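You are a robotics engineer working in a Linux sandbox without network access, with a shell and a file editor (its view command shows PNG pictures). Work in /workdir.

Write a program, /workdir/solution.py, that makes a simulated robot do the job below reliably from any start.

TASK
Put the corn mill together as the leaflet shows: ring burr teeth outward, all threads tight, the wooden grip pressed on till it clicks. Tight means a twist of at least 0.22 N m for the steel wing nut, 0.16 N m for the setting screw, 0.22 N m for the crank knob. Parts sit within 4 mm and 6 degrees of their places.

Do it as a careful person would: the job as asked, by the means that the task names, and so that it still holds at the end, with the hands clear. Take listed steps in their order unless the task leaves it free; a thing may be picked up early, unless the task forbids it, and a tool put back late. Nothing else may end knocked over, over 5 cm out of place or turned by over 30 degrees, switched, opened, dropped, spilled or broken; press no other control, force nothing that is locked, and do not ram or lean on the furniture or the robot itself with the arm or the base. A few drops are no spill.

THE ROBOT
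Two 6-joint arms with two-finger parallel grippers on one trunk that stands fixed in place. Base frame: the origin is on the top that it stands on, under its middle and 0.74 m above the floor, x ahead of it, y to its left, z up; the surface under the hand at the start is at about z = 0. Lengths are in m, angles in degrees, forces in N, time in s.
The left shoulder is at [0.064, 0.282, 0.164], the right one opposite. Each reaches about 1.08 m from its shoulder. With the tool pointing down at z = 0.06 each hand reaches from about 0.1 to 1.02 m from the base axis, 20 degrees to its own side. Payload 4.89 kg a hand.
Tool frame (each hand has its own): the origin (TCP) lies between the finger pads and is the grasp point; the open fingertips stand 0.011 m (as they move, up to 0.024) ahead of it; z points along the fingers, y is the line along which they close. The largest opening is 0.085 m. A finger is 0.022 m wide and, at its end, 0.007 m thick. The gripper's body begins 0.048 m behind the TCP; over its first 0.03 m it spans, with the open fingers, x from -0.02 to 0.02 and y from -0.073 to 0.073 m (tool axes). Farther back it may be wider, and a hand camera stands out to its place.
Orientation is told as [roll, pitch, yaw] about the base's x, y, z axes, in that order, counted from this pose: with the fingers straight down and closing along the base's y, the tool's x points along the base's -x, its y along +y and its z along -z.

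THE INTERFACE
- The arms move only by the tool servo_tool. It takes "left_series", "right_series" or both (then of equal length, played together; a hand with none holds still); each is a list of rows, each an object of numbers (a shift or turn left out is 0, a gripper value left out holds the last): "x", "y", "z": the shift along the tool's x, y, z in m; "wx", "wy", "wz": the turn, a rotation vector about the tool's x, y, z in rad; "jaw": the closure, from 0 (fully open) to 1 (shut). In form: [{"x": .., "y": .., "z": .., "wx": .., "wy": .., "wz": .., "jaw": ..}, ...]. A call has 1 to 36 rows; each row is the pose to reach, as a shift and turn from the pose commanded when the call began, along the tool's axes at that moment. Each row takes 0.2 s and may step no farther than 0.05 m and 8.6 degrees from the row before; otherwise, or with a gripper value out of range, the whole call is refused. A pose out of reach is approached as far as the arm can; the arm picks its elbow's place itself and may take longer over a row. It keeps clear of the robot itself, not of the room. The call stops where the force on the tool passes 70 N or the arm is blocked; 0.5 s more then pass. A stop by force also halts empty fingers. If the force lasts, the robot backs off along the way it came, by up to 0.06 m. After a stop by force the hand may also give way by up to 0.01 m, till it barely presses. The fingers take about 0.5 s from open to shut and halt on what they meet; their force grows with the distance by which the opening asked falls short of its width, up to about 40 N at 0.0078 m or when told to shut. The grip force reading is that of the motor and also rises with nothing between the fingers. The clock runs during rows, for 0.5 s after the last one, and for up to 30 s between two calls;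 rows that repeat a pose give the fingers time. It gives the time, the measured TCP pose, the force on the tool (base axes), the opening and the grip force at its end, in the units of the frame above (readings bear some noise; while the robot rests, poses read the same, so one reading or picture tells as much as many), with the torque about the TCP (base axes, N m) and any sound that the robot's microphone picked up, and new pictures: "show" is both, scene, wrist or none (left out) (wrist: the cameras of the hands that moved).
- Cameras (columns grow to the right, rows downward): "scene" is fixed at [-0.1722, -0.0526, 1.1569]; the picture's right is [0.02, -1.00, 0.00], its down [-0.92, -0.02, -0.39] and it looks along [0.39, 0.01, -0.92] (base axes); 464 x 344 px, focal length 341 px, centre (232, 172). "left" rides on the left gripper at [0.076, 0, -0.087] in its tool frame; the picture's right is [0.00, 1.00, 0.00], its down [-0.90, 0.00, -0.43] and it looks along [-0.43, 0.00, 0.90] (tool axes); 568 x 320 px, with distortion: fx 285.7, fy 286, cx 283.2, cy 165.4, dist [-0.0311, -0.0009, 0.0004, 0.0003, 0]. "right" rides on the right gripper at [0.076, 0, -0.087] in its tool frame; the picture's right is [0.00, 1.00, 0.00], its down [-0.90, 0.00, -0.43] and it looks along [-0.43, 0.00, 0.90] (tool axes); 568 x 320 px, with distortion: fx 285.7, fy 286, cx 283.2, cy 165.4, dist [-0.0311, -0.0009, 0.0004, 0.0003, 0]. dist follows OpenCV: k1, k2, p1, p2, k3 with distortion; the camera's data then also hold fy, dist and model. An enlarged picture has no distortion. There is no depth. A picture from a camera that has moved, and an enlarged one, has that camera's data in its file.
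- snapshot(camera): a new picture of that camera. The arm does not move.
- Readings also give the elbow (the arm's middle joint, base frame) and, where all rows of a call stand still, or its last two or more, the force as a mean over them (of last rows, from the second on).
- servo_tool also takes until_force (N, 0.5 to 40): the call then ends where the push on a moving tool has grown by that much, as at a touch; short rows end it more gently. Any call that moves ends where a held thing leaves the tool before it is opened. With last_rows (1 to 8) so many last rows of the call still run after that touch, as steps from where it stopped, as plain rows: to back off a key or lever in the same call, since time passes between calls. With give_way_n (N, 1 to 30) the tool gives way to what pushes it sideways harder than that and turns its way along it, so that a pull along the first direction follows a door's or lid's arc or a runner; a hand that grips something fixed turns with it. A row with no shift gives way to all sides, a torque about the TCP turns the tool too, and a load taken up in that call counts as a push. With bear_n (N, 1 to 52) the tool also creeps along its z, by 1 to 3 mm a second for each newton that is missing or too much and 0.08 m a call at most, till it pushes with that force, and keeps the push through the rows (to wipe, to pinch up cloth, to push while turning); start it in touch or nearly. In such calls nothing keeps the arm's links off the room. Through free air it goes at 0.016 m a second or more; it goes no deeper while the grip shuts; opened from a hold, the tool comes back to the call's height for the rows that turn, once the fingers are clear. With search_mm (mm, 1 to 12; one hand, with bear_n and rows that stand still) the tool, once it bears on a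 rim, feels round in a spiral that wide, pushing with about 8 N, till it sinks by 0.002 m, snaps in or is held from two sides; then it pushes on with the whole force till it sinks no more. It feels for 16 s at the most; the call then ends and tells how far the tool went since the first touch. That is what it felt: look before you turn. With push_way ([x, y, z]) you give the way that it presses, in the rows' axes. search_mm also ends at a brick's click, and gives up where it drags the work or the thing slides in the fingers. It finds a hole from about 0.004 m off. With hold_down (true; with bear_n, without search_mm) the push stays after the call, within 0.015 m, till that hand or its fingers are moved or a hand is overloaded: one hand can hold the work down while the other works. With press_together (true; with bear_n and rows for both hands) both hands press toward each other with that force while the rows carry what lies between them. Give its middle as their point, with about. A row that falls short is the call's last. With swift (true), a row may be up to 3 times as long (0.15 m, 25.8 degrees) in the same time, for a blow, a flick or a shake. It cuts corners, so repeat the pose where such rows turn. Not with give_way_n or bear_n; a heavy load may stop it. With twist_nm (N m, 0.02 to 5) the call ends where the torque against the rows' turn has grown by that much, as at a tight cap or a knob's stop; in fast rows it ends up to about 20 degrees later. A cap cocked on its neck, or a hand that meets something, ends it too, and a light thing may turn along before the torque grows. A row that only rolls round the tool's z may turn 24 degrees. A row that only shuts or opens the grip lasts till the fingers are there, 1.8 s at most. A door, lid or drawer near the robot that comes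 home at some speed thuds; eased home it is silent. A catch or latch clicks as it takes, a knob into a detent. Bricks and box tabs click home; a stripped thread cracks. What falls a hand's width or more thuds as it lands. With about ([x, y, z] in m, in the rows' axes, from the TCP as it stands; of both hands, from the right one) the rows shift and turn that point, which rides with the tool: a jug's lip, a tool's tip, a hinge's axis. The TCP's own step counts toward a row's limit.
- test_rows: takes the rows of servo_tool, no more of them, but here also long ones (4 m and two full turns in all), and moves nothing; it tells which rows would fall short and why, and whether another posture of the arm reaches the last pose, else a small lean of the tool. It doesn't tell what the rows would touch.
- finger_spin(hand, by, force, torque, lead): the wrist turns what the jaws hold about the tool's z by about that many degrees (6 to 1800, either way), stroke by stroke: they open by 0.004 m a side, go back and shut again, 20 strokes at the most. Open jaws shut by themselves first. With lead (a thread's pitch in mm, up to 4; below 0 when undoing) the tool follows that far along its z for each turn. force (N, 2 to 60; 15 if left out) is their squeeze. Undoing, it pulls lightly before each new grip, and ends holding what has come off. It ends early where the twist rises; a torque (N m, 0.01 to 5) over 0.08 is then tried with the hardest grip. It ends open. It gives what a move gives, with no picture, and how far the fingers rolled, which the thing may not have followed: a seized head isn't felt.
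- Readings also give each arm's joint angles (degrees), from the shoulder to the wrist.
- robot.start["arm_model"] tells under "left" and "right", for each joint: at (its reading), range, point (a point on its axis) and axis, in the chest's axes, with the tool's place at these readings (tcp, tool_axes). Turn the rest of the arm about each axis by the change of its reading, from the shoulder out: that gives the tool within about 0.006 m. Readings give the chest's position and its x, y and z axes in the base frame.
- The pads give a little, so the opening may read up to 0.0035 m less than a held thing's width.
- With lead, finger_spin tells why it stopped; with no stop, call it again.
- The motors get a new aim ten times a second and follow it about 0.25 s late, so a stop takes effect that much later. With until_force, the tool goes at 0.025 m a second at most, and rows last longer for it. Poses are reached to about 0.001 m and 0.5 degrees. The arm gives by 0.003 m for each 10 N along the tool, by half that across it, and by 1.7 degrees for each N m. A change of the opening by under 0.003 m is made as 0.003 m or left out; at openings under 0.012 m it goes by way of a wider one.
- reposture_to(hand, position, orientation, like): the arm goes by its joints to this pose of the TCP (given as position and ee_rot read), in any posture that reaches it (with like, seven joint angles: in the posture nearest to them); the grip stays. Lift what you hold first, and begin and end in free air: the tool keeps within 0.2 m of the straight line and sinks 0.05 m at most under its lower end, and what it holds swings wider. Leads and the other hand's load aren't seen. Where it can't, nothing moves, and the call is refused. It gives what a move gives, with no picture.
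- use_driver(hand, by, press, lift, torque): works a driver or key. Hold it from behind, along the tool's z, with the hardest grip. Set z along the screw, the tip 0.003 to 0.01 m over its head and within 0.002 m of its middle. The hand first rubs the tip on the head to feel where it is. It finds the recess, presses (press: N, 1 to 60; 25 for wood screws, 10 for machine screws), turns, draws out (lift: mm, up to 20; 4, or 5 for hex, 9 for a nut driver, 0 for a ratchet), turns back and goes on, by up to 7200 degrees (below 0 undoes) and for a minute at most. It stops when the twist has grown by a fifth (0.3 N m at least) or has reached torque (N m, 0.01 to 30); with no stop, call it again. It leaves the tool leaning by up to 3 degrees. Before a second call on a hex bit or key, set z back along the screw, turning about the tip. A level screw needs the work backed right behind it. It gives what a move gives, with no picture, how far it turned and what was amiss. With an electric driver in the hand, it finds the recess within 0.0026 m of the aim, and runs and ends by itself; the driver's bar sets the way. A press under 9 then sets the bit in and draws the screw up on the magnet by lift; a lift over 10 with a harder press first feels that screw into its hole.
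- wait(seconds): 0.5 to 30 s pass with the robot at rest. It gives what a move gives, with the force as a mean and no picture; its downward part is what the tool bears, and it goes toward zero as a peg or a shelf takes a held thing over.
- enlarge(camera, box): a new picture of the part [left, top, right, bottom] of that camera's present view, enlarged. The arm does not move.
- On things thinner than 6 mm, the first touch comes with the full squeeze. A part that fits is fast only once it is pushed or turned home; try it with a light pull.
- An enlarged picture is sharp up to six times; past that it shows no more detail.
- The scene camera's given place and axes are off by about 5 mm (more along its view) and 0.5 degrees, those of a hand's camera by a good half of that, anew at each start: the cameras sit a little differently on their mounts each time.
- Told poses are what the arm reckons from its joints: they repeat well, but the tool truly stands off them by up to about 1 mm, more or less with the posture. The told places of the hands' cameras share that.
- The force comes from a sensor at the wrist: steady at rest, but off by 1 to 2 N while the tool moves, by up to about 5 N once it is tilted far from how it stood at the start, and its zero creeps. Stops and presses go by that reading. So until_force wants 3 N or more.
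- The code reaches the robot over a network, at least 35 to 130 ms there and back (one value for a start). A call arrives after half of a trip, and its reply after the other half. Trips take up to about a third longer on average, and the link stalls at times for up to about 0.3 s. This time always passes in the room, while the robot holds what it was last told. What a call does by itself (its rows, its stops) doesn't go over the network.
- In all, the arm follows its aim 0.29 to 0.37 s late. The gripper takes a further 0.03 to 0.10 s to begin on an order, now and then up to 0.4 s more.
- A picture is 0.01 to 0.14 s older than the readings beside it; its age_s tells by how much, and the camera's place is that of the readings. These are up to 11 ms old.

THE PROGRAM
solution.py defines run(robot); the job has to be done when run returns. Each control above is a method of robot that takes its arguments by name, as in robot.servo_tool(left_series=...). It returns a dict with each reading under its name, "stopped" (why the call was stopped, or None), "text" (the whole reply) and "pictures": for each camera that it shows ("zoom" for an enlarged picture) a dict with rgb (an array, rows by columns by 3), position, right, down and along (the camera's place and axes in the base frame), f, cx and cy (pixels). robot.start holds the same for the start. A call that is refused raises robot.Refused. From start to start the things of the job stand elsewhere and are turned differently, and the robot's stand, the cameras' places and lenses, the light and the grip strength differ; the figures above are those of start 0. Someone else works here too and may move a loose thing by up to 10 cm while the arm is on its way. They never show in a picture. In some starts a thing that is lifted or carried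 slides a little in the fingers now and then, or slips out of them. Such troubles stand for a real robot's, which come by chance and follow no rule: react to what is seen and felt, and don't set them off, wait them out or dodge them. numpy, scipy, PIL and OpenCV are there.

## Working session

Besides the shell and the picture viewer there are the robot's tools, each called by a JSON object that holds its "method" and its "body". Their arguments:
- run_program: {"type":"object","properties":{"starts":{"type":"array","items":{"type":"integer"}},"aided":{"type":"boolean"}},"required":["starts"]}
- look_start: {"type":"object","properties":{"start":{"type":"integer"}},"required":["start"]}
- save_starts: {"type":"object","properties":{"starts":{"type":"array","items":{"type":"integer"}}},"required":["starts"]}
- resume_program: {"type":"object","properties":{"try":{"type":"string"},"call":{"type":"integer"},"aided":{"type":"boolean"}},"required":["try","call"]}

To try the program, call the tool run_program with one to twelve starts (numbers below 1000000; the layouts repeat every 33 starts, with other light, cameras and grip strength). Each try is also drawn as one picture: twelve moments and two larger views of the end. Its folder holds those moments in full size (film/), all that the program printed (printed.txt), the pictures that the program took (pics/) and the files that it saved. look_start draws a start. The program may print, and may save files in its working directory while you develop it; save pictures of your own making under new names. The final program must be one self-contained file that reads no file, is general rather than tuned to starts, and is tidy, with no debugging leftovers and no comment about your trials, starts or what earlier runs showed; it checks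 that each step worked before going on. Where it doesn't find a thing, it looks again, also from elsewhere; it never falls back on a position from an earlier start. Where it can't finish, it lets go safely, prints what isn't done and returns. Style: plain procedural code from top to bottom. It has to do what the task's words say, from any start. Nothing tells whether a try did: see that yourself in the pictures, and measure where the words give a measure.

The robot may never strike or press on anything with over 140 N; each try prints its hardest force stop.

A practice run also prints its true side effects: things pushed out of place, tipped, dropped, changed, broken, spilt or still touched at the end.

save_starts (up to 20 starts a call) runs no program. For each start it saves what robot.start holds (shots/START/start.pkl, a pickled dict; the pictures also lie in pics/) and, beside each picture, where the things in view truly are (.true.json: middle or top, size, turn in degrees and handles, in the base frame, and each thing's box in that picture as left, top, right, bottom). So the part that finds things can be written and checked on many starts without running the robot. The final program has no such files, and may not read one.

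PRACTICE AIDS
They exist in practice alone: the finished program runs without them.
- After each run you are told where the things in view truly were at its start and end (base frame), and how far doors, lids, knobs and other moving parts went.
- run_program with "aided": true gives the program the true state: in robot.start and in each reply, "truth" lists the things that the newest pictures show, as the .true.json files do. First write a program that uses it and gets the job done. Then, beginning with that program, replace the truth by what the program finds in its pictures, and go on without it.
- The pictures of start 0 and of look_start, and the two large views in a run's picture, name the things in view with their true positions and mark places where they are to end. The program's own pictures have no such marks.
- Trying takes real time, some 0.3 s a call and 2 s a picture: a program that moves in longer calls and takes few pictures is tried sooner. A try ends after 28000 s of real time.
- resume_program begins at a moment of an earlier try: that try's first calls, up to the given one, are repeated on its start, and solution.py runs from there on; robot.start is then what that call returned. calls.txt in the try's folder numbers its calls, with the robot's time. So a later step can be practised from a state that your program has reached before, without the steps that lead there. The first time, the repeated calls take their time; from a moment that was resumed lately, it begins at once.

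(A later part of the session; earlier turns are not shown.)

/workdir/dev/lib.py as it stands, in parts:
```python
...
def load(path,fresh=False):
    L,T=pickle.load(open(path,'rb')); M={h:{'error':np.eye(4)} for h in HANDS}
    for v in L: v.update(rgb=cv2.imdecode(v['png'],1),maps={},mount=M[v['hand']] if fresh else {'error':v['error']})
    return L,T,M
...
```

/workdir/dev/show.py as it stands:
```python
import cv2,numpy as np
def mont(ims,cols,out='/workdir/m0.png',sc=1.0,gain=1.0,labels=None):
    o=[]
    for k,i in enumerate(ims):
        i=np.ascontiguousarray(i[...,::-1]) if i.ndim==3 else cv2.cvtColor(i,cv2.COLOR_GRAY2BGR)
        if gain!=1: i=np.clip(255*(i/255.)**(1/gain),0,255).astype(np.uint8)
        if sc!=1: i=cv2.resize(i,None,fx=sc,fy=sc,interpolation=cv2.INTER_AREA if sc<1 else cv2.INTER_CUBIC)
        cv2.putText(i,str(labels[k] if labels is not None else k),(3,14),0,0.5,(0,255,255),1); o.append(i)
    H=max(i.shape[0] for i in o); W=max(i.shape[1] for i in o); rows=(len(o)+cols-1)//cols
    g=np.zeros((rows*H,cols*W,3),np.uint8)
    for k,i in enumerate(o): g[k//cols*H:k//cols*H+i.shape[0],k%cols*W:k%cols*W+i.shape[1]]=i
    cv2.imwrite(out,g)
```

{"method": "run_program", "body": {"starts": [0,1,2,3,4,5,6,7,8,9], "aided": true}}

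```text
start 0: the program ran to its end; ended at 23 s after 14 calls; force stops 0; side effects: none; picture: runs/010_start0/film.png
truly, at the start (base frame, m): ring burr middle [0.256, -0.049, 0.005], turned 62.0 degrees; mill auger middle [0.503, -0.059, 0.02], turned -3.0 degrees; hub burr middle [0.09, -0.17, 0.015], turned 20.0 degrees; mill yoke middle [0.395, -0.14, 0.01], turned 33.0 degrees; corn mill crank middle [0.211, 0.255, 0.03], turned 57.0 degrees; corn hopper middle [0.529, 0.355, 0.045], turned 99.0 degrees; setting screw middle [0.376, -0.384, 0.009], turned -38.0 degrees; crank knob middle [0.445, 0.133, 0.01], turned -18.0 degrees; leaflet middle [0.689, -0.144, 0.133], turned -86.0 degrees
truly, at the end (base frame, m): ring burr middle [0.256, -0.049, 0.005], turned 62.0 degrees; mill auger middle [0.503, -0.059, 0.02], turned -3.0 degrees; hub burr middle [0.09, -0.17, 0.015], turned 20.0 degrees; mill yoke middle [0.395, -0.14, 0.01], turned 33.0 degrees; corn mill crank middle [0.211, 0.255, 0.03], turned 57.0 degrees; corn hopper middle [0.529, 0.355, 0.045], turned 99.0 degrees; setting screw middle [0.376, -0.384, 0.009], turned -38.0 degrees; crank knob middle [0.445, 0.133, 0.01], turned -18.0 degrees; crank grip middle [0.305, 0.485, 0.015], turned 172.0 degrees

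start 1: the program ran to its end; ended at 24 s after 14 calls; force stops 0; side effects: none; picture: runs/010_start1/film.png
truly, at the start (base frame, m): ring burr middle [0.367, -0.13, 0.005], turned 148.0 degrees; mill auger middle [0.504, -0.244, 0.02], turned 19.0 degrees; hub burr middle [0.222, -0.421, 0.015], turned -121.0 degrees; mill yoke middle [0.149, 0.024, 0.01], turned 20.0 degrees; corn mill crank middle [0.117, 0.204, 0.03], turned -123.0 degrees; corn hopper middle [0.53, 0.305, 0.045], turned 65.0 degrees; steel wing nut middle [0.553, 0.108, 0.009], turned 37.0 degrees; setting screw middle [0.252, -0.167, 0.009], turned -152.0 degrees; crank knob middle [0.375, 0.261, 0.01], turned -70.0 degrees; crank grip middle [0.353, 0.183, 0.015], turned -2.0 degrees; leaflet middle [0.681, -0.186, 0.133], turned -87.0 degrees; screw block middle [0.399, -0.408, 0.018], turned -88.0 degrees
truly, at the end (base frame, m): ring burr middle [0.367, -0.13, 0.005], turned 148.0 degrees; mill auger middle [0.504, -0.244, 0.02], turned 19.0 degrees; mill yoke middle [0.149, 0.024, 0.01], turned 20.0 degrees; corn mill crank middle [0.117, 0.204, 0.03], turned -123.0 degrees; corn hopper middle [0.53, 0.305, 0.045], turned 65.0 degrees; steel wing nut middle [0.553, 0.108, 0.009], turned 37.0 degrees; setting screw middle [0.252, -0.167, 0.009], turned -152.0 degrees; crank knob middle [0.375, 0.261, 0.01], turned -70.0 degrees; crank grip middle [0.353, 0.183, 0.015], turned -2.0 degrees

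start 2: the program ran to its end; ended at 24 s after 14 calls; force stops 0; side effects: none; picture: runs/010_start2/film.png
truly, at the start (base frame, m): ring burr middle [0.494, 0.026, 0.005], turned -23.0 degrees; mill auger middle [0.459, -0.174, 0.02], turned -11.0 degrees; hub burr middle [0.29, -0.263, 0.015], turned 178.0 degrees; mill yoke middle [0.222, -0.08, 0.01], turned 176.0 degrees; corn mill crank middle [0.146, 0.075, 0.03], turned 174.0 degrees; corn hopper middle [0.305, 0.235, 0.045], turned 109.0 degrees; steel wing nut middle [0.336, -0.149, 0.009], turned 117.0 degrees; steel wing nut middle [0.322, -0.056, 0.009], turned 44.0 degrees; setting screw middle [0.189, -0.331, 0.009], turned -64.0 degrees; crank knob middle [0.253, 0.439, 0.01], turned 37.0 degrees; crank grip middle [0.433, 0.326, 0.015], turned 65.0 degrees
truly, at the end (base frame, m): ring burr middle [0.494, 0.026, 0.005], turned -23.0 degrees; mill auger middle [0.459, -0.174, 0.02], turned -11.0 degrees; hub burr middle [0.29, -0.263, 0.015], turned 178.0 degrees; mill yoke middle [0.222, -0.08, 0.01], turned 176.0 degrees; corn mill crank middle [0.146, 0.075, 0.03], turned 174.0 degrees; corn hopper middle [0.305, 0.235, 0.045], turned 109.0 degrees; steel wing nut middle [0.336, -0.149, 0.009], turned 117.0 degrees; steel wing nut middle [0.322, -0.056, 0.009], turned 44.0 degrees; crank knob middle [0.253, 0.439, 0.01], turned 37.0 degrees; crank grip middle [0.433, 0.326, 0.015], turned 65.0 degrees

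start 3: the program ran to its end; ended at 23 s after 14 calls; force stops 0; side effects: none; picture: runs/010_start3/film.png
truly, at the start (base frame, m): ring burr middle [0.126, -0.08, 0.005], turned -63.0 degrees; mill auger middle [0.513, -0.073, 0.02], turned -7.0 degrees; hub burr middle [0.223, -0.246, 0.015], turned -176.0 degrees; mill yoke middle [0.41, -0.124, 0.01], turned -1.0 degrees; corn mill crank middle [0.505, 0.191, 0.03], turned 46.0 degrees; corn hopper middle [0.331, 0.287, 0.045], turned 53.0 degrees; steel wing nut middle [0.22, 0.175, 0.009], turned 3.0 degrees; steel wing nut middle [0.303, -0.008, 0.009], turned -152.0 degrees; setting screw middle [0.319, -0.129, 0.009], turned -127.0 degrees; crank knob middle [0.217, 0.115, 0.01], turned -30.0 degrees; crank grip middle [0.338, 0.567, 0.015], turned 129.0 degrees; leaflet middle [0.691, -0.114, 0.133], turned -88.0 degrees
truly, at the end (base frame, m): ring burr middle [0.126, -0.08, 0.005], turned -63.0 degrees; mill auger middle [0.513, -0.073, 0.02], turned -7.0 degrees; hub burr middle [0.223, -0.246, 0.015], turned -176.0 degrees; mill yoke middle [0.41, -0.124, 0.01], turned -1.0 degrees; corn mill crank middle [0.505, 0.191, 0.03], turned 46.0 degrees; corn hopper middle [0.331, 0.287, 0.045], turned 53.0 degrees; steel wing nut middle [0.303, -0.008, 0.009], turned -152.0 degrees; setting screw middle [0.319, -0.129, 0.009], turned -127.0 degrees; crank grip middle [0.338, 0.567, 0.015], turned 129.0 degrees

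start 4: the program ran to its end; ended at 23 s after 14 calls; force stops 0; side effects: none; picture: runs/010_start4/film.png
truly, at the start (base frame, m): ring burr middle [0.255, 0.262, 0.005], turned -145.0 degrees; mill auger middle [0.405, -0.104, 0.02], turned 28.0 degrees; hub burr middle [0.123, -0.131, 0.015], turned -115.0 degrees; mill yoke middle [0.482, -0.329, 0.01], turned -22.0 degrees; corn mill crank middle [0.124, 0.152, 0.03], turned 78.0 degrees; corn hopper middle [0.446, 0.398, 0.045], turned 90.0 degrees; steel wing nut middle [0.513, 0.123, 0.009], turned 70.0 degrees; steel wing nut middle [0.505, 0.033, 0.009], turned -104.0 degrees; setting screw middle [0.351, -0.338, 0.008], turned 39.0 degrees; crank knob middle [0.362, 0.204, 0.01], turned 99.0 degrees; crank grip middle [0.416, 0.252, 0.015], turned -92.0 degrees; leaflet middle [0.667, -0.094, 0.133], turned -95.0 degrees
truly, at the end (base frame, m): ring burr middle [0.255, 0.262, 0.005], turned -145.0 degrees; mill auger middle [0.405, -0.104, 0.02], turned 28.0 degrees; hub burr middle [0.123, -0.131, 0.015], turned -115.0 degrees; mill yoke middle [0.482, -0.329, 0.01], turned -22.0 degrees; corn mill crank middle [0.124, 0.152, 0.03], turned 78.0 degrees; corn hopper middle [0.446, 0.398, 0.045], turned 90.0 degrees; steel wing nut middle [0.513, 0.123, 0.009], turned 70.0 degrees; steel wing nut middle [0.505, 0.033, 0.009], turned -104.0 degrees; crank knob middle [0.362, 0.204, 0.01], turned 99.0 degrees; crank grip middle [0.416, 0.252, 0.015], turned -92.0 degrees

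start 5: the program ran to its end; ended at 23 s after 14 calls; force stops 0; side effects: none; picture: runs/010_start5/film.png
truly, at the start (base frame, m): ring burr middle [0.196, -0.111, 0.005], turned 151.0 degrees; mill auger middle [0.431, -0.22, 0.02], turned 7.0 degrees; hub burr middle [0.171, -0.299, 0.015], turned -45.0 degrees; mill yoke middle [0.338, -0.426, 0.01], turned -81.0 degrees; corn mill crank middle [0.48, 0.119, 0.03], turned 115.0 degrees; corn hopper middle [0.351, 0.276, 0.045], turned -99.0 degrees; steel wing nut middle [0.52, -0.026, 0.009], turned 179.0 degrees; setting screw middle [0.352, -0.153, 0.009], turned -89.0 degrees; crank knob middle [0.233, 0.234, 0.01], turned -47.0 degrees; crank grip middle [0.397, 0.462, 0.015], turned 87.0 degrees; leaflet middle [0.665, -0.254, 0.133], turned -89.0 degrees; screw block middle [0.346, -0.349, 0.018], turned -91.0 degrees
truly, at the end (base frame, m): ring burr middle [0.196, -0.111, 0.005], turned 151.0 degrees; mill auger middle [0.431, -0.22, 0.02], turned 7.0 degrees; hub burr middle [0.171, -0.299, 0.015], turned -45.0 degrees; mill yoke middle [0.338, -0.426, 0.01], turned -81.0 degrees; corn mill crank middle [0.48, 0.119, 0.03], turned 115.0 degrees; corn hopper middle [0.351, 0.276, 0.045], turned -99.0 degrees; steel wing nut middle [0.52, -0.026, 0.009], turned 179.0 degrees; setting screw middle [0.352, -0.153, 0.009], turned -89.0 degrees; crank grip middle [0.397, 0.462, 0.015], turned 87.0 degrees

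start 6: the program ran to its end; ended at 24 s after 14 calls; force stops 0; side effects: none; picture: runs/010_start6/film.png
truly, at the start (base frame, m): ring burr middle [0.301, -0.164, 0.005], turned -177.0 degrees; mill auger middle [0.428, -0.243, 0.02], turned 0.0 degrees; hub burr middle [0.08, -0.257, 0.015], turned 40.0 degrees; mill yoke middle [0.503, -0.145, 0.01], turned -169.0 degrees; corn mill crank middle [0.45, 0.282, 0.03], turned -15.0 degrees; corn hopper middle [0.416, 0.16, 0.045], turned 167.0 degrees; steel wing nut middle [0.461, 0.039, 0.009], turned 126.0 degrees; setting screw middle [0.247, -0.432, 0.009], turned 121.0 degrees; crank knob middle [0.192, 0.187, 0.01], turned 153.0 degrees; crank grip middle [0.318, 0.373, 0.015], turned -44.0 degrees; leaflet middle [0.666, -0.218, 0.133], turned -95.0 degrees; screw block middle [0.366, -0.427, 0.018], turned -90.0 degrees
truly, at the end (base frame, m): ring burr middle [0.301, -0.164, 0.005], turned -177.0 degrees; mill auger middle [0.428, -0.243, 0.02], turned 0.0 degrees; hub burr middle [0.08, -0.257, 0.015], turned 40.0 degrees; mill yoke middle [0.503, -0.145, 0.01], turned -169.0 degrees; corn mill crank middle [0.45, 0.282, 0.03], turned -15.0 degrees; corn hopper middle [0.416, 0.16, 0.045], turned 167.0 degrees; steel wing nut middle [0.461, 0.039, 0.009], turned 126.0 degrees; crank knob middle [0.192, 0.187, 0.01], turned 153.0 degrees; crank grip middle [0.318, 0.373, 0.015], turned -44.0 degrees

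start 7: the program ran to its end; ended at 23 s after 14 calls; force stops 0; side effects: none; picture: runs/010_start7/film.png
truly, at the start (base frame, m): ring burr middle [0.372, -0.312, 0.005], turned -176.0 degrees; mill auger middle [0.503, -0.18, 0.02], turned -1.0 degrees; hub burr middle [0.134, -0.283, 0.015], turned -97.0 degrees; mill yoke middle [0.505, 0.074, 0.01], turned -98.0 degrees; corn mill crank middle [0.138, -0.04, 0.03], turned 58.0 degrees; corn hopper middle [0.446, 0.202, 0.045], turned 50.0 degrees; steel wing nut middle [0.207, 0.222, 0.009], turned 176.0 degrees; steel wing nut middle [0.241, -0.125, 0.009], turned 95.0 degrees; setting screw middle [0.375, -0.147, 0.009], turned 0.0 degrees; crank knob middle [0.153, 0.106, 0.01], turned 7.0 degrees; crank grip middle [0.509, 0.335, 0.015], turned 170.0 degrees; leaflet middle [0.668, -0.317, 0.133], turned -91.0 degrees
truly, at the end (base frame, m): ring burr middle [0.372, -0.312, 0.005], turned -176.0 degrees; mill auger middle [0.503, -0.18, 0.02], turned -1.0 degrees; hub burr middle [0.134, -0.283, 0.015], turned -97.0 degrees; mill yoke middle [0.505, 0.074, 0.01], turned -98.0 degrees; corn mill crank middle [0.138, -0.04, 0.03], turned 58.0 degrees; corn hopper middle [0.446, 0.202, 0.045], turned 50.0 degrees; steel wing nut middle [0.207, 0.222, 0.009], turned 176.0 degrees; steel wing nut middle [0.241, -0.125, 0.009], turned 95.0 degrees; setting screw middle [0.375, -0.147, 0.009], turned 0.0 degrees; crank knob middle [0.153, 0.106, 0.01], turned 7.0 degrees; crank grip middle [0.509, 0.335, 0.015], turned 170.0 degrees

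start 8: the program ran to its end; ended at 25 s after 14 calls; force stops 0; side effects: none; picture: runs/010_start8/film.png
truly, at the start (base frame, m): ring burr middle [0.223, -0.243, 0.005], turned -58.0 degrees; mill auger middle [0.496, -0.38, 0.02], turned 24.0 degrees; hub burr middle [0.063, -0.19, 0.015], turned 75.0 degrees; mill yoke middle [0.516, -0.103, 0.01], turned 105.0 degrees; corn mill crank middle [0.169, 0.174, 0.03], turned 59.0 degrees; corn hopper middle [0.319, 0.178, 0.045], turned 85.0 degrees; steel wing nut middle [0.386, -0.219, 0.009], turned 139.0 degrees; setting screw middle [0.318, -0.433, 0.009], turned 114.0 degrees; crank knob middle [0.347, 0.375, 0.01], turned 63.0 degrees; crank grip middle [0.224, -0.096, 0.015], turned -60.0 degrees; screw block middle [0.406, -0.508, 0.018], turned -83.0 degrees; leaflet middle [0.705, -0.345, 0.133], turned -91.0 degrees
truly, at the end (base frame, m): ring burr middle [0.223, -0.243, 0.005], turned -58.0 degrees; mill auger middle [0.496, -0.38, 0.02], turned 24.0 degrees; hub burr middle [0.063, -0.19, 0.015], turned 75.0 degrees; mill yoke middle [0.516, -0.103, 0.01], turned 105.0 degrees; corn mill crank middle [0.169, 0.174, 0.03], turned 59.0 degrees; corn hopper middle [0.319, 0.178, 0.045], turned 85.0 degrees; steel wing nut middle [0.386, -0.219, 0.009], turned 139.0 degrees; setting screw middle [0.318, -0.433, 0.009], turned 114.0 degrees; crank knob middle [0.347, 0.375, 0.01], turned 63.0 degrees; crank grip middle [0.224, -0.096, 0.015], turned -60.0 degrees

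start 9: the program ran to its end; ended at 23 s after 14 calls; force stops 0; side effects: none; picture: runs/010_start9/film.png
truly, at the start (base frame, m): ring burr middle [0.222, -0.081, 0.005], turned 151.0 degrees; mill auger middle [0.482, -0.198, 0.02], turned 9.0 degrees; hub burr middle [0.244, -0.31, 0.015], turned 165.0 degrees; mill yoke middle [0.39, -0.25, 0.01], turned 35.0 degrees; corn mill crank middle [0.134, 0.202, 0.03], turned -4.0 degrees; corn hopper middle [0.422, 0.276, 0.045], turned 131.0 degrees; steel wing nut middle [0.433, 0.143, 0.009], turned 30.0 degrees; steel wing nut middle [0.159, 0.01, 0.009], turned -45.0 degrees; setting screw middle [0.383, -0.425, 0.008], turned 58.0 degrees; crank knob middle [0.484, 0.031, 0.01], turned -32.0 degrees; crank grip middle [0.29, 0.391, 0.015], turned 152.0 degrees; leaflet middle [0.669, -0.234, 0.133], turned -91.0 degrees; screw block middle [0.437, -0.393, 0.018], turned -69.0 degrees
truly, at the end (base frame, m): ring burr middle [0.222, -0.081, 0.005], turned 151.0 degrees; mill auger middle [0.482, -0.198, 0.02], turned 9.0 degrees; hub burr middle [0.244, -0.31, 0.015], turned 165.0 degrees; mill yoke middle [0.39, -0.25, 0.01], turned 35.0 degrees; corn mill crank middle [0.134, 0.202, 0.03], turned -4.0 degrees; corn hopper middle [0.422, 0.276, 0.045], turned 131.0 degrees; steel wing nut middle [0.433, 0.143, 0.009], turned 30.0 degrees; steel wing nut middle [0.159, 0.01, 0.009], turned -45.0 degrees; setting screw middle [0.383, -0.425, 0.008], turned 58.0 degrees; crank knob middle [0.484, 0.031, 0.01], turned -32.0 degrees; crank grip middle [0.29, 0.391, 0.015], turned 152.0 degrees
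```

{"method": "run_program", "body": {"starts": [43,44,45,46,47,48,49,50,51,52], "aided": true}}

```text
start 43: the program ran to its end; ended at 23 s after 14 calls; force stops 0; side effects: none; picture: runs/011_start43/film.png
truly, at the start (base frame, m): ring burr middle [0.14, 0.006, 0.005], turned 30.0 degrees; mill auger middle [0.449, -0.187, 0.02], turned -2.0 degrees; hub burr middle [0.319, -0.04, 0.015], turned 166.0 degrees; mill yoke middle [0.267, -0.189, 0.01], turned 26.0 degrees; corn mill crank middle [0.467, 0.238, 0.03], turned 153.0 degrees; corn hopper middle [0.381, 0.392, 0.045], turned 111.0 degrees; steel wing nut middle [0.531, 0.054, 0.009], turned -178.0 degrees; steel wing nut middle [0.478, 0.068, 0.009], turned -20.0 degrees; setting screw middle [0.16, -0.188, 0.009], turned -2.0 degrees; crank knob middle [0.35, 0.208, 0.01], turned -157.0 degrees; crank grip middle [0.185, 0.148, 0.015], turned -166.0 degrees
truly, at the end (base frame, m): mill auger middle [0.449, -0.187, 0.02], turned -2.0 degrees; hub burr middle [0.319, -0.04, 0.015], turned 166.0 degrees; mill yoke middle [0.267, -0.189, 0.01], turned 26.0 degrees; corn mill crank middle [0.467, 0.238, 0.03], turned 153.0 degrees; corn hopper middle [0.381, 0.392, 0.045], turned 111.0 degrees; steel wing nut middle [0.531, 0.054, 0.009], turned -178.0 degrees; steel wing nut middle [0.478, 0.068, 0.009], turned -20.0 degrees; crank knob middle [0.35, 0.208, 0.01], turned -157.0 degrees; crank grip middle [0.185, 0.148, 0.015], turned -166.0 degrees

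start 44: the program ran to its end; ended at 24 s after 14 calls; force stops 0; side effects: none; picture: runs/011_start44/film.png
truly, at the start (base frame, m): ring burr middle [0.118, 0.037, 0.005], turned -45.0 degrees; mill auger middle [-0.099, -0.033, 0.02], turned -128.0 degrees; hub burr middle [0.074, 0.279, 0.015], turned 155.0 degrees; mill yoke middle [0.251, 0.179, 0.01], turned 150.0 degrees; corn mill crank middle [0.328, -0.32, 0.03], turned 93.0 degrees; corn hopper middle [0.134, -0.207, 0.045], turned 121.0 degrees; steel wing nut middle [0.362, -0.197, 0.009], turned 43.0 degrees; steel wing nut middle [0.269, 0.067, 0.009], turned -41.0 degrees; setting screw middle [0.054, 0.146, 0.009], turned -117.0 degrees; crank knob middle [0.306, -0.078, 0.01], turned 93.0 degrees; crank grip middle [0.492, -0.24, 0.015], turned -145.0 degrees
truly, at the end (base frame, m): ring burr middle [0.118, 0.037, 0.005], turned -45.0 degrees; mill auger middle [-0.099, -0.033, 0.02], turned -128.0 degrees; mill yoke middle [0.251, 0.179, 0.01], turned 150.0 degrees; corn mill crank middle [0.328, -0.32, 0.03], turned 93.0 degrees; corn hopper middle [0.154, -0.202, 0.045], turned 147.0 degrees; steel wing nut middle [0.362, -0.197, 0.009], turned 43.0 degrees; steel wing nut middle [0.269, 0.067, 0.009], turned -41.0 degrees; setting screw middle [0.054, 0.146, 0.009], turned -117.0 degrees; crank knob middle [0.306, -0.078, 0.01], turned 93.0 degrees; crank grip middle [0.492, -0.24, 0.015], turned -145.0 degrees

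start 45: the program ran to its end; ended at 25 s after 14 calls; force stops 0; side effects: none; picture: runs/011_start45/film.png
truly, at the start (base frame, m): ring burr middle [0.232, -0.218, 0.005], turned 88.0 degrees; mill auger middle [0.402, -0.268, 0.02], turned -3.0 degrees; hub burr middle [0.22, -0.369, 0.015], turned -62.0 degrees; mill yoke middle [0.381, -0.109, 0.01], turned 113.0 degrees; corn mill crank middle [0.333, 0.134, 0.03], turned -12.0 degrees; corn hopper middle [0.122, 0.159, 0.045], turned -163.0 degrees; steel wing nut middle [0.201, -0.02, 0.009], turned 165.0 degrees; steel wing nut middle [0.248, 0.042, 0.009], turned -109.0 degrees; setting screw middle [0.444, -0.414, 0.009], turned -37.0 degrees; crank knob middle [0.461, 0.278, 0.01], turned 76.0 degrees; screw block middle [0.36, -0.442, 0.018], turned -92.0 degrees; leaflet middle [0.616, -0.201, 0.133], turned -85.0 degrees
truly, at the end (base frame, m): ring burr middle [0.232, -0.218, 0.005], turned 88.0 degrees; mill auger middle [0.402, -0.268, 0.02], turned -3.0 degrees; hub burr middle [0.22, -0.369, 0.015], turned -62.0 degrees; mill yoke middle [0.381, -0.109, 0.01], turned 113.0 degrees; corn mill crank middle [0.333, 0.134, 0.03], turned -12.0 degrees; corn hopper middle [0.122, 0.159, 0.045], turned -163.0 degrees; steel wing nut middle [0.201, -0.02, 0.009], turned 165.0 degrees; steel wing nut middle [0.248, 0.042, 0.009], turned -109.0 degrees; setting screw middle [0.444, -0.414, 0.009], turned -37.0 degrees; crank knob middle [0.461, 0.278, 0.01], turned 76.0 degrees; crank grip middle [0.261, 0.362, 0.015], turned -95.0 degrees

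start 46: the program crashed; ended at 4 s after 1 calls; force stops 0; side effects: none; picture: runs/011_start46/film.png
truly, at the start (base frame, m): ring burr middle [0.16, -0.107, 0.005], turned 124.0 degrees; mill auger middle [0.44, -0.288, 0.02], turned -4.0 degrees; hub burr middle [0.216, -0.355, 0.015], turned 0.0 degrees; mill yoke middle [0.345, -0.205, 0.01], turned 27.0 degrees; corn mill crank middle [0.489, 0.086, 0.03], turned 67.0 degrees; corn hopper middle [0.21, 0.311, 0.045], turned 71.0 degrees; steel wing nut middle [0.135, 0.025, 0.009], turned -106.0 degrees; setting screw middle [0.081, -0.237, 0.009], turned 97.0 degrees; crank knob middle [0.128, 0.09, 0.01], turned 75.0 degrees; crank grip middle [0.206, 0.102, 0.015], turned 77.0 degrees; leaflet middle [0.608, -0.301, 0.133], turned -85.0 degrees; screw block middle [0.32, -0.407, 0.018], turned -91.0 degrees
truly, at the end (base frame, m): ring burr middle [0.16, -0.107, 0.005], turned 124.0 degrees; mill auger middle [0.44, -0.288, 0.02], turned -4.0 degrees; hub burr middle [0.216, -0.355, 0.015], turned 0.0 degrees; mill yoke middle [0.345, -0.205, 0.01], turned 27.0 degrees; corn mill crank middle [0.489, 0.086, 0.03], turned 67.0 degrees; corn hopper middle [0.238, 0.324, 0.045], turned 62.0 degrees; steel wing nut middle [0.135, 0.025, 0.009], turned -106.0 degrees; setting screw middle [0.081, -0.237, 0.009], turned 97.0 degrees; crank knob middle [0.128, 0.09, 0.01], turned 75.0 degrees; crank grip middle [0.206, 0.102, 0.015], turned 77.0 degrees; leaflet middle [0.608, -0.301, 0.133], turned -85.0 degrees; screw block middle [0.32, -0.407, 0.018], turned -91.0 degrees
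Traceback (most recent call last):
  File "solution.py", line 9, in run
    park(other(h))
    ~~~~^^^^^^^^^^
  File "/workdir/dev/s3_arm.py", line 299, in park
    travel(hand, np.array([-45.0, -20, 0, 85, 65, 90, 0]))
    ~~~~~~^^^^^^^^^^^^^^^^^^^^^^^^^^^^^^^^^^^^^^^^^^^^^^^^
  File "/workdir/dev/s3_arm.py", line 278, in travel
    raise Trouble(reply["stopped"])
lib.Trouble: stopped in row 15 (left hand): the arm was blocked (upper arm on something outside); the commanded pose is now the measured one

start 47: the program ran to its end; ended at 23 s after 14 calls; force stops 0; side effects: none; picture: runs/011_start47/film.png
truly, at the start (base frame, m): mill auger middle [0.419, -0.159, 0.02], turned 19.0 degrees; mill yoke middle [0.305, -0.109, 0.01], turned -6.0 degrees; corn mill crank middle [0.137, 0.072, 0.03], turned 87.0 degrees; corn hopper middle [0.512, 0.288, 0.045], turned -141.0 degrees; steel wing nut middle [0.453, 0.17, 0.009], turned -112.0 degrees; setting screw middle [0.39, -0.319, 0.009], turned -62.0 degrees; crank knob middle [0.418, 0.005, 0.01], turned -20.0 degrees; crank grip middle [0.314, 0.497, 0.015], turned -16.0 degrees; leaflet middle [0.616, -0.134, 0.133], turned -93.0 degrees
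truly, at the end (base frame, m): mill auger middle [0.419, -0.159, 0.02], turned 19.0 degrees; corn mill crank middle [0.137, 0.072, 0.03], turned 87.0 degrees; corn hopper middle [0.512, 0.288, 0.045], turned -141.0 degrees; steel wing nut middle [0.453, 0.17, 0.009], turned -112.0 degrees; setting screw middle [0.39, -0.319, 0.009], turned -62.0 degrees; crank knob middle [0.418, 0.005, 0.01], turned -20.0 degrees; crank grip middle [0.314, 0.497, 0.015], turned -16.0 degrees

start 48: the program ran to its end; ended at 23 s after 14 calls; force stops 0; side effects: none; picture: runs/011_start48/film.png
truly, at the start (base frame, m): ring burr middle [0.11, 0.161, 0.005], turned -145.0 degrees; mill auger middle [0.422, -0.131, 0.02], turned 28.0 degrees; hub burr middle [0.113, -0.281, 0.015], turned -138.0 degrees; mill yoke middle [0.185, -0.102, 0.01], turned -53.0 degrees; corn mill crank middle [0.234, 0.298, 0.03], turned -25.0 degrees; corn hopper middle [0.409, 0.242, 0.045], turned -147.0 degrees; steel wing nut middle [0.524, 0.131, 0.009], turned 165.0 degrees; setting screw middle [0.429, -0.423, 0.009], turned 176.0 degrees; crank knob middle [0.236, 0.205, 0.01], turned 34.0 degrees; crank grip middle [0.383, 0.468, 0.015], turned -156.0 degrees; leaflet middle [0.678, -0.2, 0.133], turned -87.0 degrees
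truly, at the end (base frame, m): ring burr middle [0.11, 0.161, 0.005], turned -145.0 degrees; mill auger middle [0.422, -0.131, 0.02], turned 28.0 degrees; hub burr middle [0.113, -0.281, 0.015], turned -138.0 degrees; mill yoke middle [0.185, -0.102, 0.01], turned -53.0 degrees; corn mill crank middle [0.234, 0.298, 0.03], turned -25.0 degrees; corn hopper middle [0.409, 0.242, 0.045], turned -147.0 degrees; steel wing nut middle [0.524, 0.131, 0.009], turned 165.0 degrees; setting screw middle [0.429, -0.423, 0.009], turned 176.0 degrees; crank knob middle [0.236, 0.205, 0.01], turned 34.0 degrees; crank grip middle [0.383, 0.468, 0.015], turned -156.0 degrees

start 49: the program ran to its end; ended at 24 s after 14 calls; force stops 0; side effects: none; picture: runs/011_start49/film.png
truly, at the start (base frame, m): ring burr middle [0.144, 0.137, 0.005], turned 144.0 degrees; mill auger middle [0.495, -0.143, 0.02], turned 18.0 degrees; hub burr middle [0.136, -0.257, 0.015], turned -33.0 degrees; mill yoke middle [0.209, -0.105, 0.01], turned 135.0 degrees; corn mill crank middle [0.508, 0.166, 0.03], turned 75.0 degrees; corn hopper middle [0.456, 0.353, 0.045], turned -132.0 degrees; steel wing nut middle [0.192, 0.301, 0.009], turned 8.0 degrees; steel wing nut middle [0.219, 0.033, 0.009], turned -101.0 degrees; setting screw middle [0.453, 0.003, 0.009], turned -16.0 degrees; crank knob middle [0.324, 0.24, 0.01], turned -3.0 degrees; crank grip middle [0.209, 0.4, 0.015], turned 37.0 degrees
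truly, at the end (base frame, m): ring burr middle [0.144, 0.137, 0.005], turned 144.0 degrees; mill auger middle [0.495, -0.143, 0.02], turned 18.0 degrees; corn mill crank middle [0.508, 0.166, 0.03], turned 75.0 degrees; corn hopper middle [0.456, 0.353, 0.045], turned -132.0 degrees; setting screw middle [0.453, 0.003, 0.009], turned -16.0 degrees; crank knob middle [0.324, 0.24, 0.01], turned -3.0 degrees

start 50: the program ran to its end; ended at 24 s after 14 calls; force stops 0; side effects: none; picture: runs/011_start50/film.png
truly, at the start (base frame, m): ring burr middle [0.072, -0.163, 0.005], turned 52.0 degrees; mill auger middle [0.401, -0.187, 0.02], turned 2.0 degrees; hub burr middle [0.193, -0.322, 0.015], turned -147.0 degrees; mill yoke middle [0.335, -0.224, 0.01], turned 0.0 degrees; corn mill crank middle [0.037, 0.258, 0.03], turned 136.0 degrees; corn hopper middle [0.428, 0.08, 0.045], turned 115.0 degrees; steel wing nut middle [0.467, -0.062, 0.009], turned 95.0 degrees; setting screw middle [0.061, -0.162, 0.011], turned -92.0 degrees; crank knob middle [0.15, 0.031, 0.01], turned 161.0 degrees; crank grip middle [0.22, 0.146, 0.015], turned 75.0 degrees; leaflet middle [0.646, -0.259, 0.133], turned -91.0 degrees
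truly, at the end (base frame, m): ring burr middle [0.072, -0.163, 0.005], turned 52.0 degrees; mill auger middle [0.401, -0.187, 0.02], turned 2.0 degrees; hub burr middle [0.193, -0.322, 0.015], turned -147.0 degrees; mill yoke middle [0.335, -0.224, 0.01], turned 0.0 degrees; corn mill crank middle [0.037, 0.258, 0.03], turned 136.0 degrees; corn hopper middle [0.428, 0.08, 0.045], turned 115.0 degrees; steel wing nut middle [0.467, -0.062, 0.009], turned 95.0 degrees; setting screw middle [0.061, -0.162, 0.011], turned -92.0 degrees; crank knob middle [0.15, 0.031, 0.01], turned 161.0 degrees; crank grip middle [0.22, 0.146, 0.015], turned 75.0 degrees

start 51: the program ran to its end; ended at 24 s after 14 calls; force stops 0; side effects: none; picture: runs/011_start51/film.png
truly, at the start (base frame, m): ring burr middle [0.32, -0.036, 0.005], turned -83.0 degrees; mill auger middle [0.459, -0.164, 0.02], turned -11.0 degrees; hub burr middle [0.104, -0.299, 0.015], turned -81.0 degrees; mill yoke middle [0.477, 0.02, 0.01], turned 46.0 degrees; corn mill crank middle [0.292, 0.406, 0.03], turned -122.0 degrees; corn hopper middle [0.511, 0.425, 0.045], turned 107.0 degrees; steel wing nut middle [0.511, 0.139, 0.009], turned -160.0 degrees; setting screw middle [0.291, -0.059, 0.018], turned -61.0 degrees; crank knob middle [0.237, 0.253, 0.01], turned 47.0 degrees; crank grip middle [0.459, 0.274, 0.015], turned 166.0 degrees; leaflet middle [0.675, -0.108, 0.133], turned -86.0 degrees
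truly, at the end (base frame, m): ring burr middle [0.32, -0.036, 0.005], turned -83.0 degrees; mill auger middle [0.459, -0.164, 0.02], turned -11.0 degrees; hub burr middle [0.104, -0.299, 0.015], turned -81.0 degrees; mill yoke middle [0.477, 0.02, 0.01], turned 46.0 degrees; corn mill crank middle [0.292, 0.406, 0.03], turned -122.0 degrees; corn hopper middle [0.511, 0.425, 0.045], turned 107.0 degrees; steel wing nut middle [0.511, 0.139, 0.009], turned -160.0 degrees; setting screw middle [0.291, -0.059, 0.018], turned -61.0 degrees; crank knob middle [0.237, 0.253, 0.01], turned 47.0 degrees; crank grip middle [0.459, 0.274, 0.015], turned 166.0 degrees

start 52: the program ran to its end; ended at 23 s after 14 calls; force stops 0; side effects: none; picture: runs/011_start52/film.png
truly, at the start (base frame, m): ring burr middle [0.146, -0.066, 0.005], turned -138.0 degrees; mill auger middle [0.493, -0.239, 0.02], turned 10.0 degrees; hub burr middle [0.294, -0.324, 0.015], turned 2.0 degrees; mill yoke middle [0.361, -0.173, 0.01], turned 172.0 degrees; corn mill crank middle [0.535, 0.091, 0.03], turned 11.0 degrees; corn hopper middle [0.236, 0.235, 0.045], turned -169.0 degrees; steel wing nut middle [0.222, 0.091, 0.009], turned 128.0 degrees; steel wing nut middle [0.152, -0.236, 0.009], turned -105.0 degrees; setting screw middle [0.406, -0.349, 0.032], turned -10.0 degrees; crank knob middle [0.466, -0.019, 0.01], turned -3.0 degrees; crank grip middle [0.24, 0.416, 0.015], turned 146.0 degrees; leaflet middle [0.667, -0.268, 0.133], turned -83.0 degrees; screw block middle [0.407, -0.314, 0.018], turned -108.0 degrees
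truly, at the end (base frame, m): ring burr middle [0.146, -0.066, 0.005], turned -138.0 degrees; mill auger middle [0.493, -0.239, 0.02], turned 10.0 degrees; hub burr middle [0.294, -0.324, 0.015], turned 2.0 degrees; mill yoke middle [0.361, -0.173, 0.01], turned 172.0 degrees; corn mill crank middle [0.535, 0.091, 0.03], turned 11.0 degrees; corn hopper middle [0.236, 0.235, 0.045], turned -169.0 degrees; steel wing nut middle [0.222, 0.091, 0.009], turned 128.0 degrees; steel wing nut middle [0.152, -0.236, 0.009], turned -105.0 degrees; setting screw middle [0.406, -0.349, 0.032], turned -10.0 degrees; crank knob middle [0.466, -0.019, 0.01], turned -3.0 degrees; crank grip middle [0.24, 0.416, 0.015], turned 146.0 degrees
```

```bash
cd /workdir; mkdir -p data/survey; for d in runs/010_* runs/011_*; do s=${d##*start}; cp $d/views.pkl data/survey/$s.pkl; done; ls -la data/survey | head -5; cd dev; cat > t_show.py <<'E'
from lib import *
import sys
ims=[]
for s in sys.argv[1:]:
    L,T,M=load(f'/workdir/data/survey/{s}.pkl'); ims+=[v['rgb'] for v in L]
mont(ims,3,sc=0.85)
E
python t_show.py 2 8
```

```text
total 25976
drwxr-xr-x 2 agent agent    4096 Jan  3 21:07 .
drwxr-xr-x 3 agent agent    4096 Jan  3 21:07 ..
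-rw-r--r-- 1 agent agent 1385683 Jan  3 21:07 0.pkl
-rw-r--r-- 1 agent agent 1265179 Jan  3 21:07 1.pkl
```

View /workdir/m0.png

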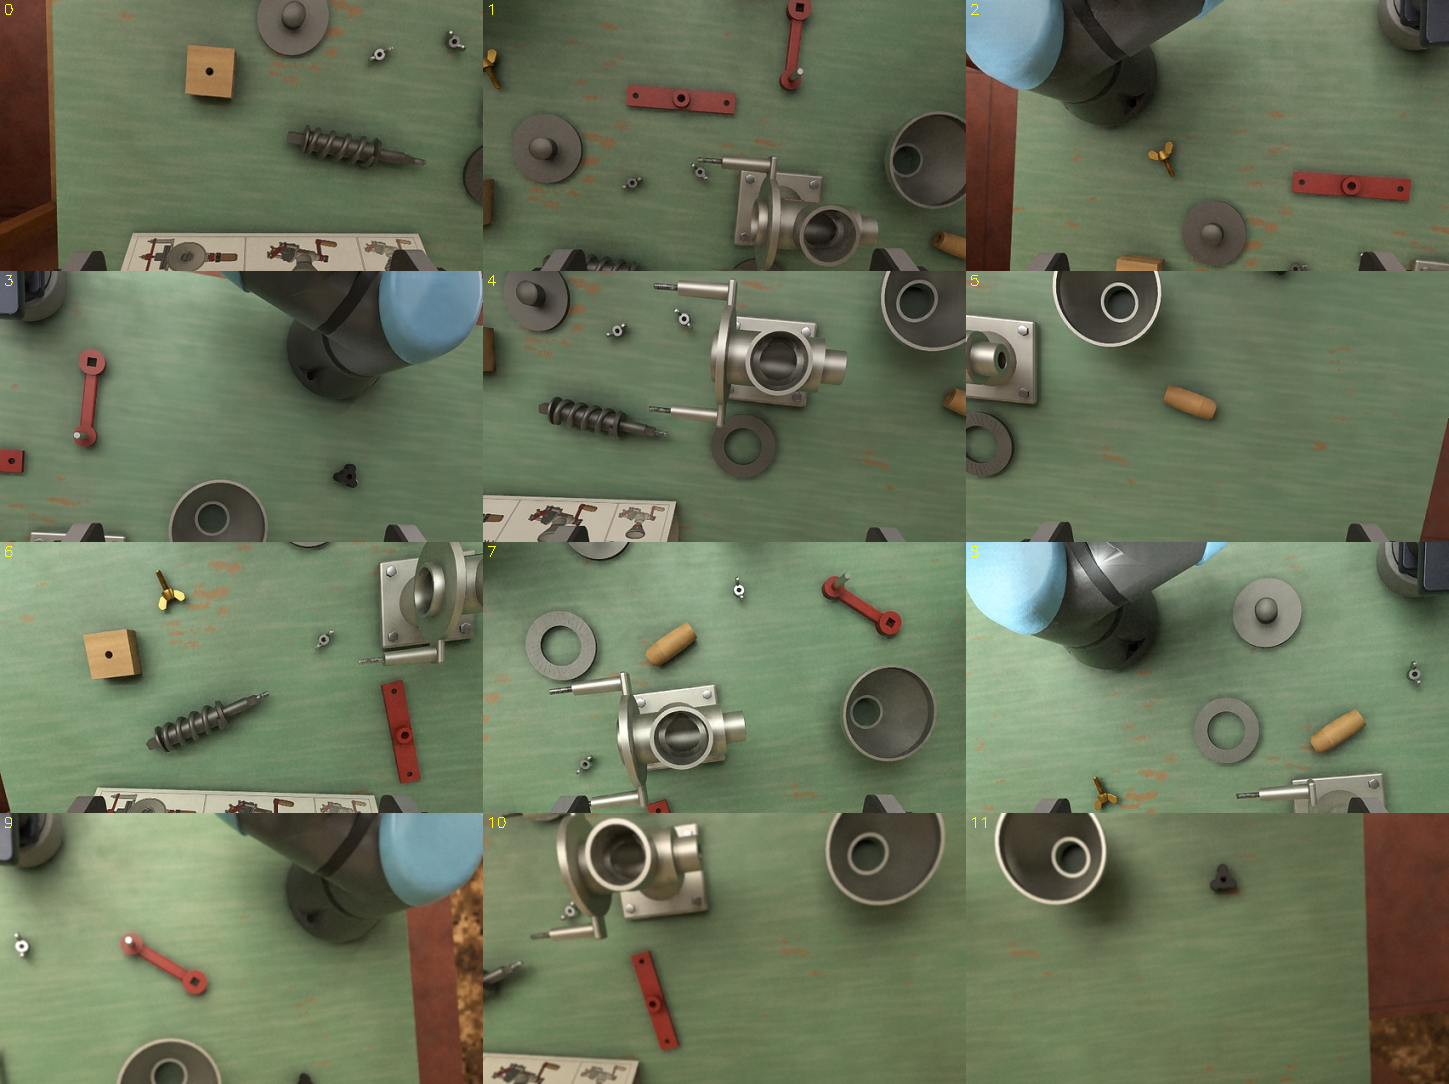

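View /workdir/runs/011_start46/film.png

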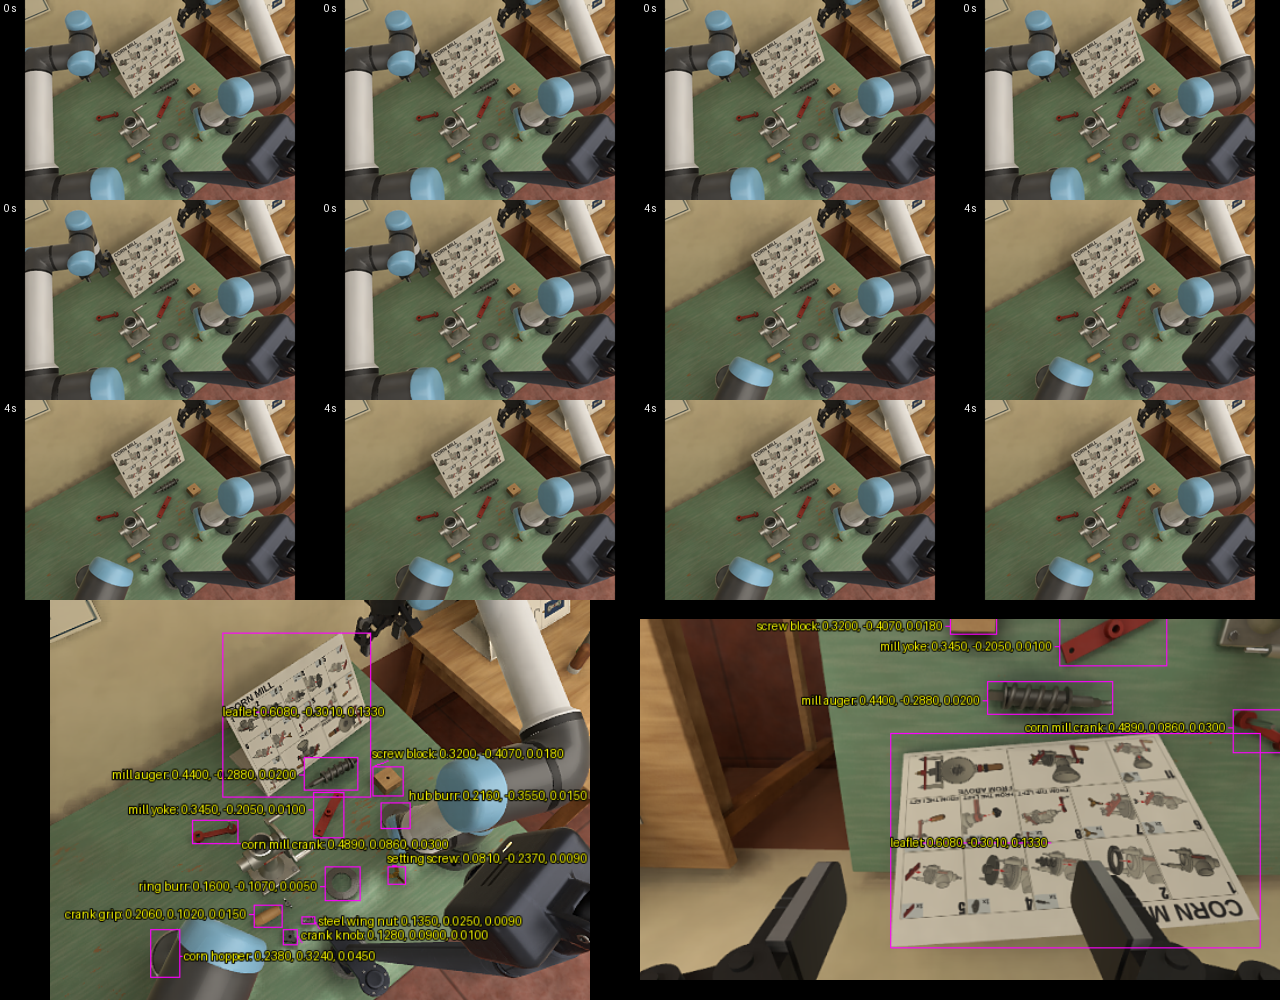

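```bash
cd /workdir; cat runs/011_start46/log.txt; ls runs/011_start46 runs/011_start46/film; cat runs/011_start46/calls.txt | cut -c1-600; python - <<'E'
import pickle
for s in range(20):
    st=pickle.load(open(f'/workdir/shots/{s}/start.pkl','rb'))
    print(s,st['left_joint angles'],st['left_elbow'],st['right_joint angles'],st['right_elbow'])
E
```

```text
[1 4s]   call 1 servo_tool {} ['the left upper arm leant on something, up to 20 N', 'stops so far: 1', 'stopped in row 15 (left hand): the arm was blocked (upper arm on something outside); the commanded pose is now the measured one']
runs/011_start46:
calls.txt
film
film.png
log.txt
pics
printed.txt
solution.py
views.pkl

runs/011_start46/film:
00_0s.png
01_0s.png
02_0s.png
03_0s.png
04_0s.png
05_0s.png
06_4s.png
07_4s.png
08_4s.png
09_4s.png
10_4s.png
11_4s.png
1 3.6 s servo_tool
0 [-1.5, 2.9, 0.0, 80.9, 83.8, 90.0, -1.6] [0.0819, 0.414, 0.589] [26.2, 5.7, 0.0, 70.4, 76.1, 90.0, 26.3] [0.095, -0.395, 0.5869]
1 [17.1, -5.1, 0.0, 83.1, 78.0, 90.0, 17.0] [0.022, 0.4239, 0.5871] [-9.3, 3.1, 0.0, 83.6, 86.8, 90.0, -9.4] [0.084, -0.417, 0.5882]
2 [11.9, 2.4, 0.0, 83.8, 86.2, 90.0, 11.9] [0.076, 0.4101, 0.5889] [12.7, -8.1, 0.0, 78.8, 70.8, 89.8, 12.7] [-0.0002, -0.4259, 0.5851]
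3 [-4.5, -10.4, 0.0, 81.3, 70.9, 90.0, -4.5] [-0.0163, 0.407, 0.5819] [29.8, 9.8, 0.0, 66.8, 76.6, 90.0, 29.8] [0.119, -0.3777, 0.583]
4 [-4.3, -11.4, 0.0, 86.2, 74.9, 90.0, -4.2] [-0.023, 0.4071, 0.581] [21.1, -1.6, 0.0, 86.6, 85.0, 90.0, 21.1] [0.047, -0.418, 0.589]
5 [2.7, -5.8, 0.0, 84.0, 78.3, 90.0, 2.7] [0.017, 0.4149, 0.5869] [14.5, 5.1, 0.0, 81.2, 86.2, 90.0, 14.5] [0.095, -0.404, 0.587]
6 [27.0, -7.4, 0.0, 79.7, 72.3, 90.0, 27.0] [0.008, 0.4389, 0.5849] [6.0, -3.3, 0.0, 86.3, 83.0, 90.0, 6.0] [0.0348, -0.4159, 0.588]
7 [10.5, 1.3, 0.0, 80.0, 81.3, 90.0, 10.4] [0.0689, 0.411, 0.589] [12.3, -9.2, 0.0, 83.7, 74.4, 89.7, 12.3] [-0.008, -0.4281, 0.584]
8 [43.4, 11.7, 0.0, 67.5, 79.0, 89.8, 43.5] [0.1179, 0.3562, 0.58] [-33.5, -4.6, 0.0, 89.2, 84.6, 90.0, -33.5] [0.0361, -0.3961, 0.5879]
9 [18.5, -4.2, 0.0, 85.9, 81.8, 90.0, 18.4] [0.0289, 0.4228, 0.5879] [3.0, -6.3, 0.0, 90.9, 84.5, 90.0, 3.1] [0.013, -0.4149, 0.5861]
10 [-6.2, -14.3, 0.0, 96.4, 81.9, 90.1, -6.1] [-0.0439, 0.402, 0.576] [29.0, -5.6, 0.0, 80.5, 74.8, 89.9, 29.0] [0.0203, -0.434, 0.587]
11 [27.1, 7.8, 0.0, 64.2, 72.0, 89.9, 27.2] [0.1081, 0.387, 0.5851] [14.3, 0.3, 0.0, 100.7, 101.1, 90.0, 14.3] [0.0608, -0.413, 0.5892]
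12 [30.6, -4.3, 0.0, 82.1, 77.9, 90.0, 30.6] [0.0291, 0.43, 0.5878] [-14.7, -13.4, 0.0, 97.1, 83.8, 90.0, -14.7] [-0.0331, -0.388, 0.5769]
13 [28.1, 7.6, 0.0, 70.2, 77.8, 90.0, 28.1] [0.1061, 0.3869, 0.5848] [-5.3, -13.8, 0.0, 96.7, 82.9, 90.1, -5.1] [-0.04, -0.4042, 0.5772]
14 [2.8, -6.0, 0.0, 86.5, 80.4, 90.0, 2.8] [0.015, 0.4149, 0.5871] [18.1, -3.8, 0.0, 80.4, 76.6, 90.0, 18.1] [0.0311, -0.422, 0.588]
15 [-6.1, -13.2, 0.0, 89.2, 76.0, 90.0, -6.1] [-0.036, 0.4031, 0.578] [29.5, -5.7, 0.0, 83.8, 78.1, 90.0, 29.4] [0.02, -0.435, 0.587]
16 [-34.9, -17.9, 0.0, 98.2, 80.3, 90.0, -34.9] [-0.0429, 0.3399, 0.5679] [31.3, 11.5, 0.0, 65.6, 77.2, 90.0, 31.4] [0.1291, -0.37, 0.581]
17 [28.3, -6.5, 0.0, 81.9, 75.4, 90.0, 28.3] [0.014, 0.4371, 0.586] [-2.2, -11.2, 0.0, 95.7, 84.6, 90.0, -2.2] [-0.0219, -0.4101, 0.5809]
18 [6.5, -14.2, 0.0, 84.1, 69.9, 90.0, 6.6] [-0.0451, 0.425, 0.576] [22.6, 0.2, 0.0, 83.3, 83.6, 89.9, 22.5] [0.0591, -0.413, 0.5891]
19 [12.8, -8.7, 0.0, 82.5, 73.6, 90.0, 12.9] [-0.004, 0.428, 0.5839] [0.1, -7.9, 0.0, 84.7, 76.8, 90.0, 0.1] [0.0011, -0.4132, 0.5852]
```

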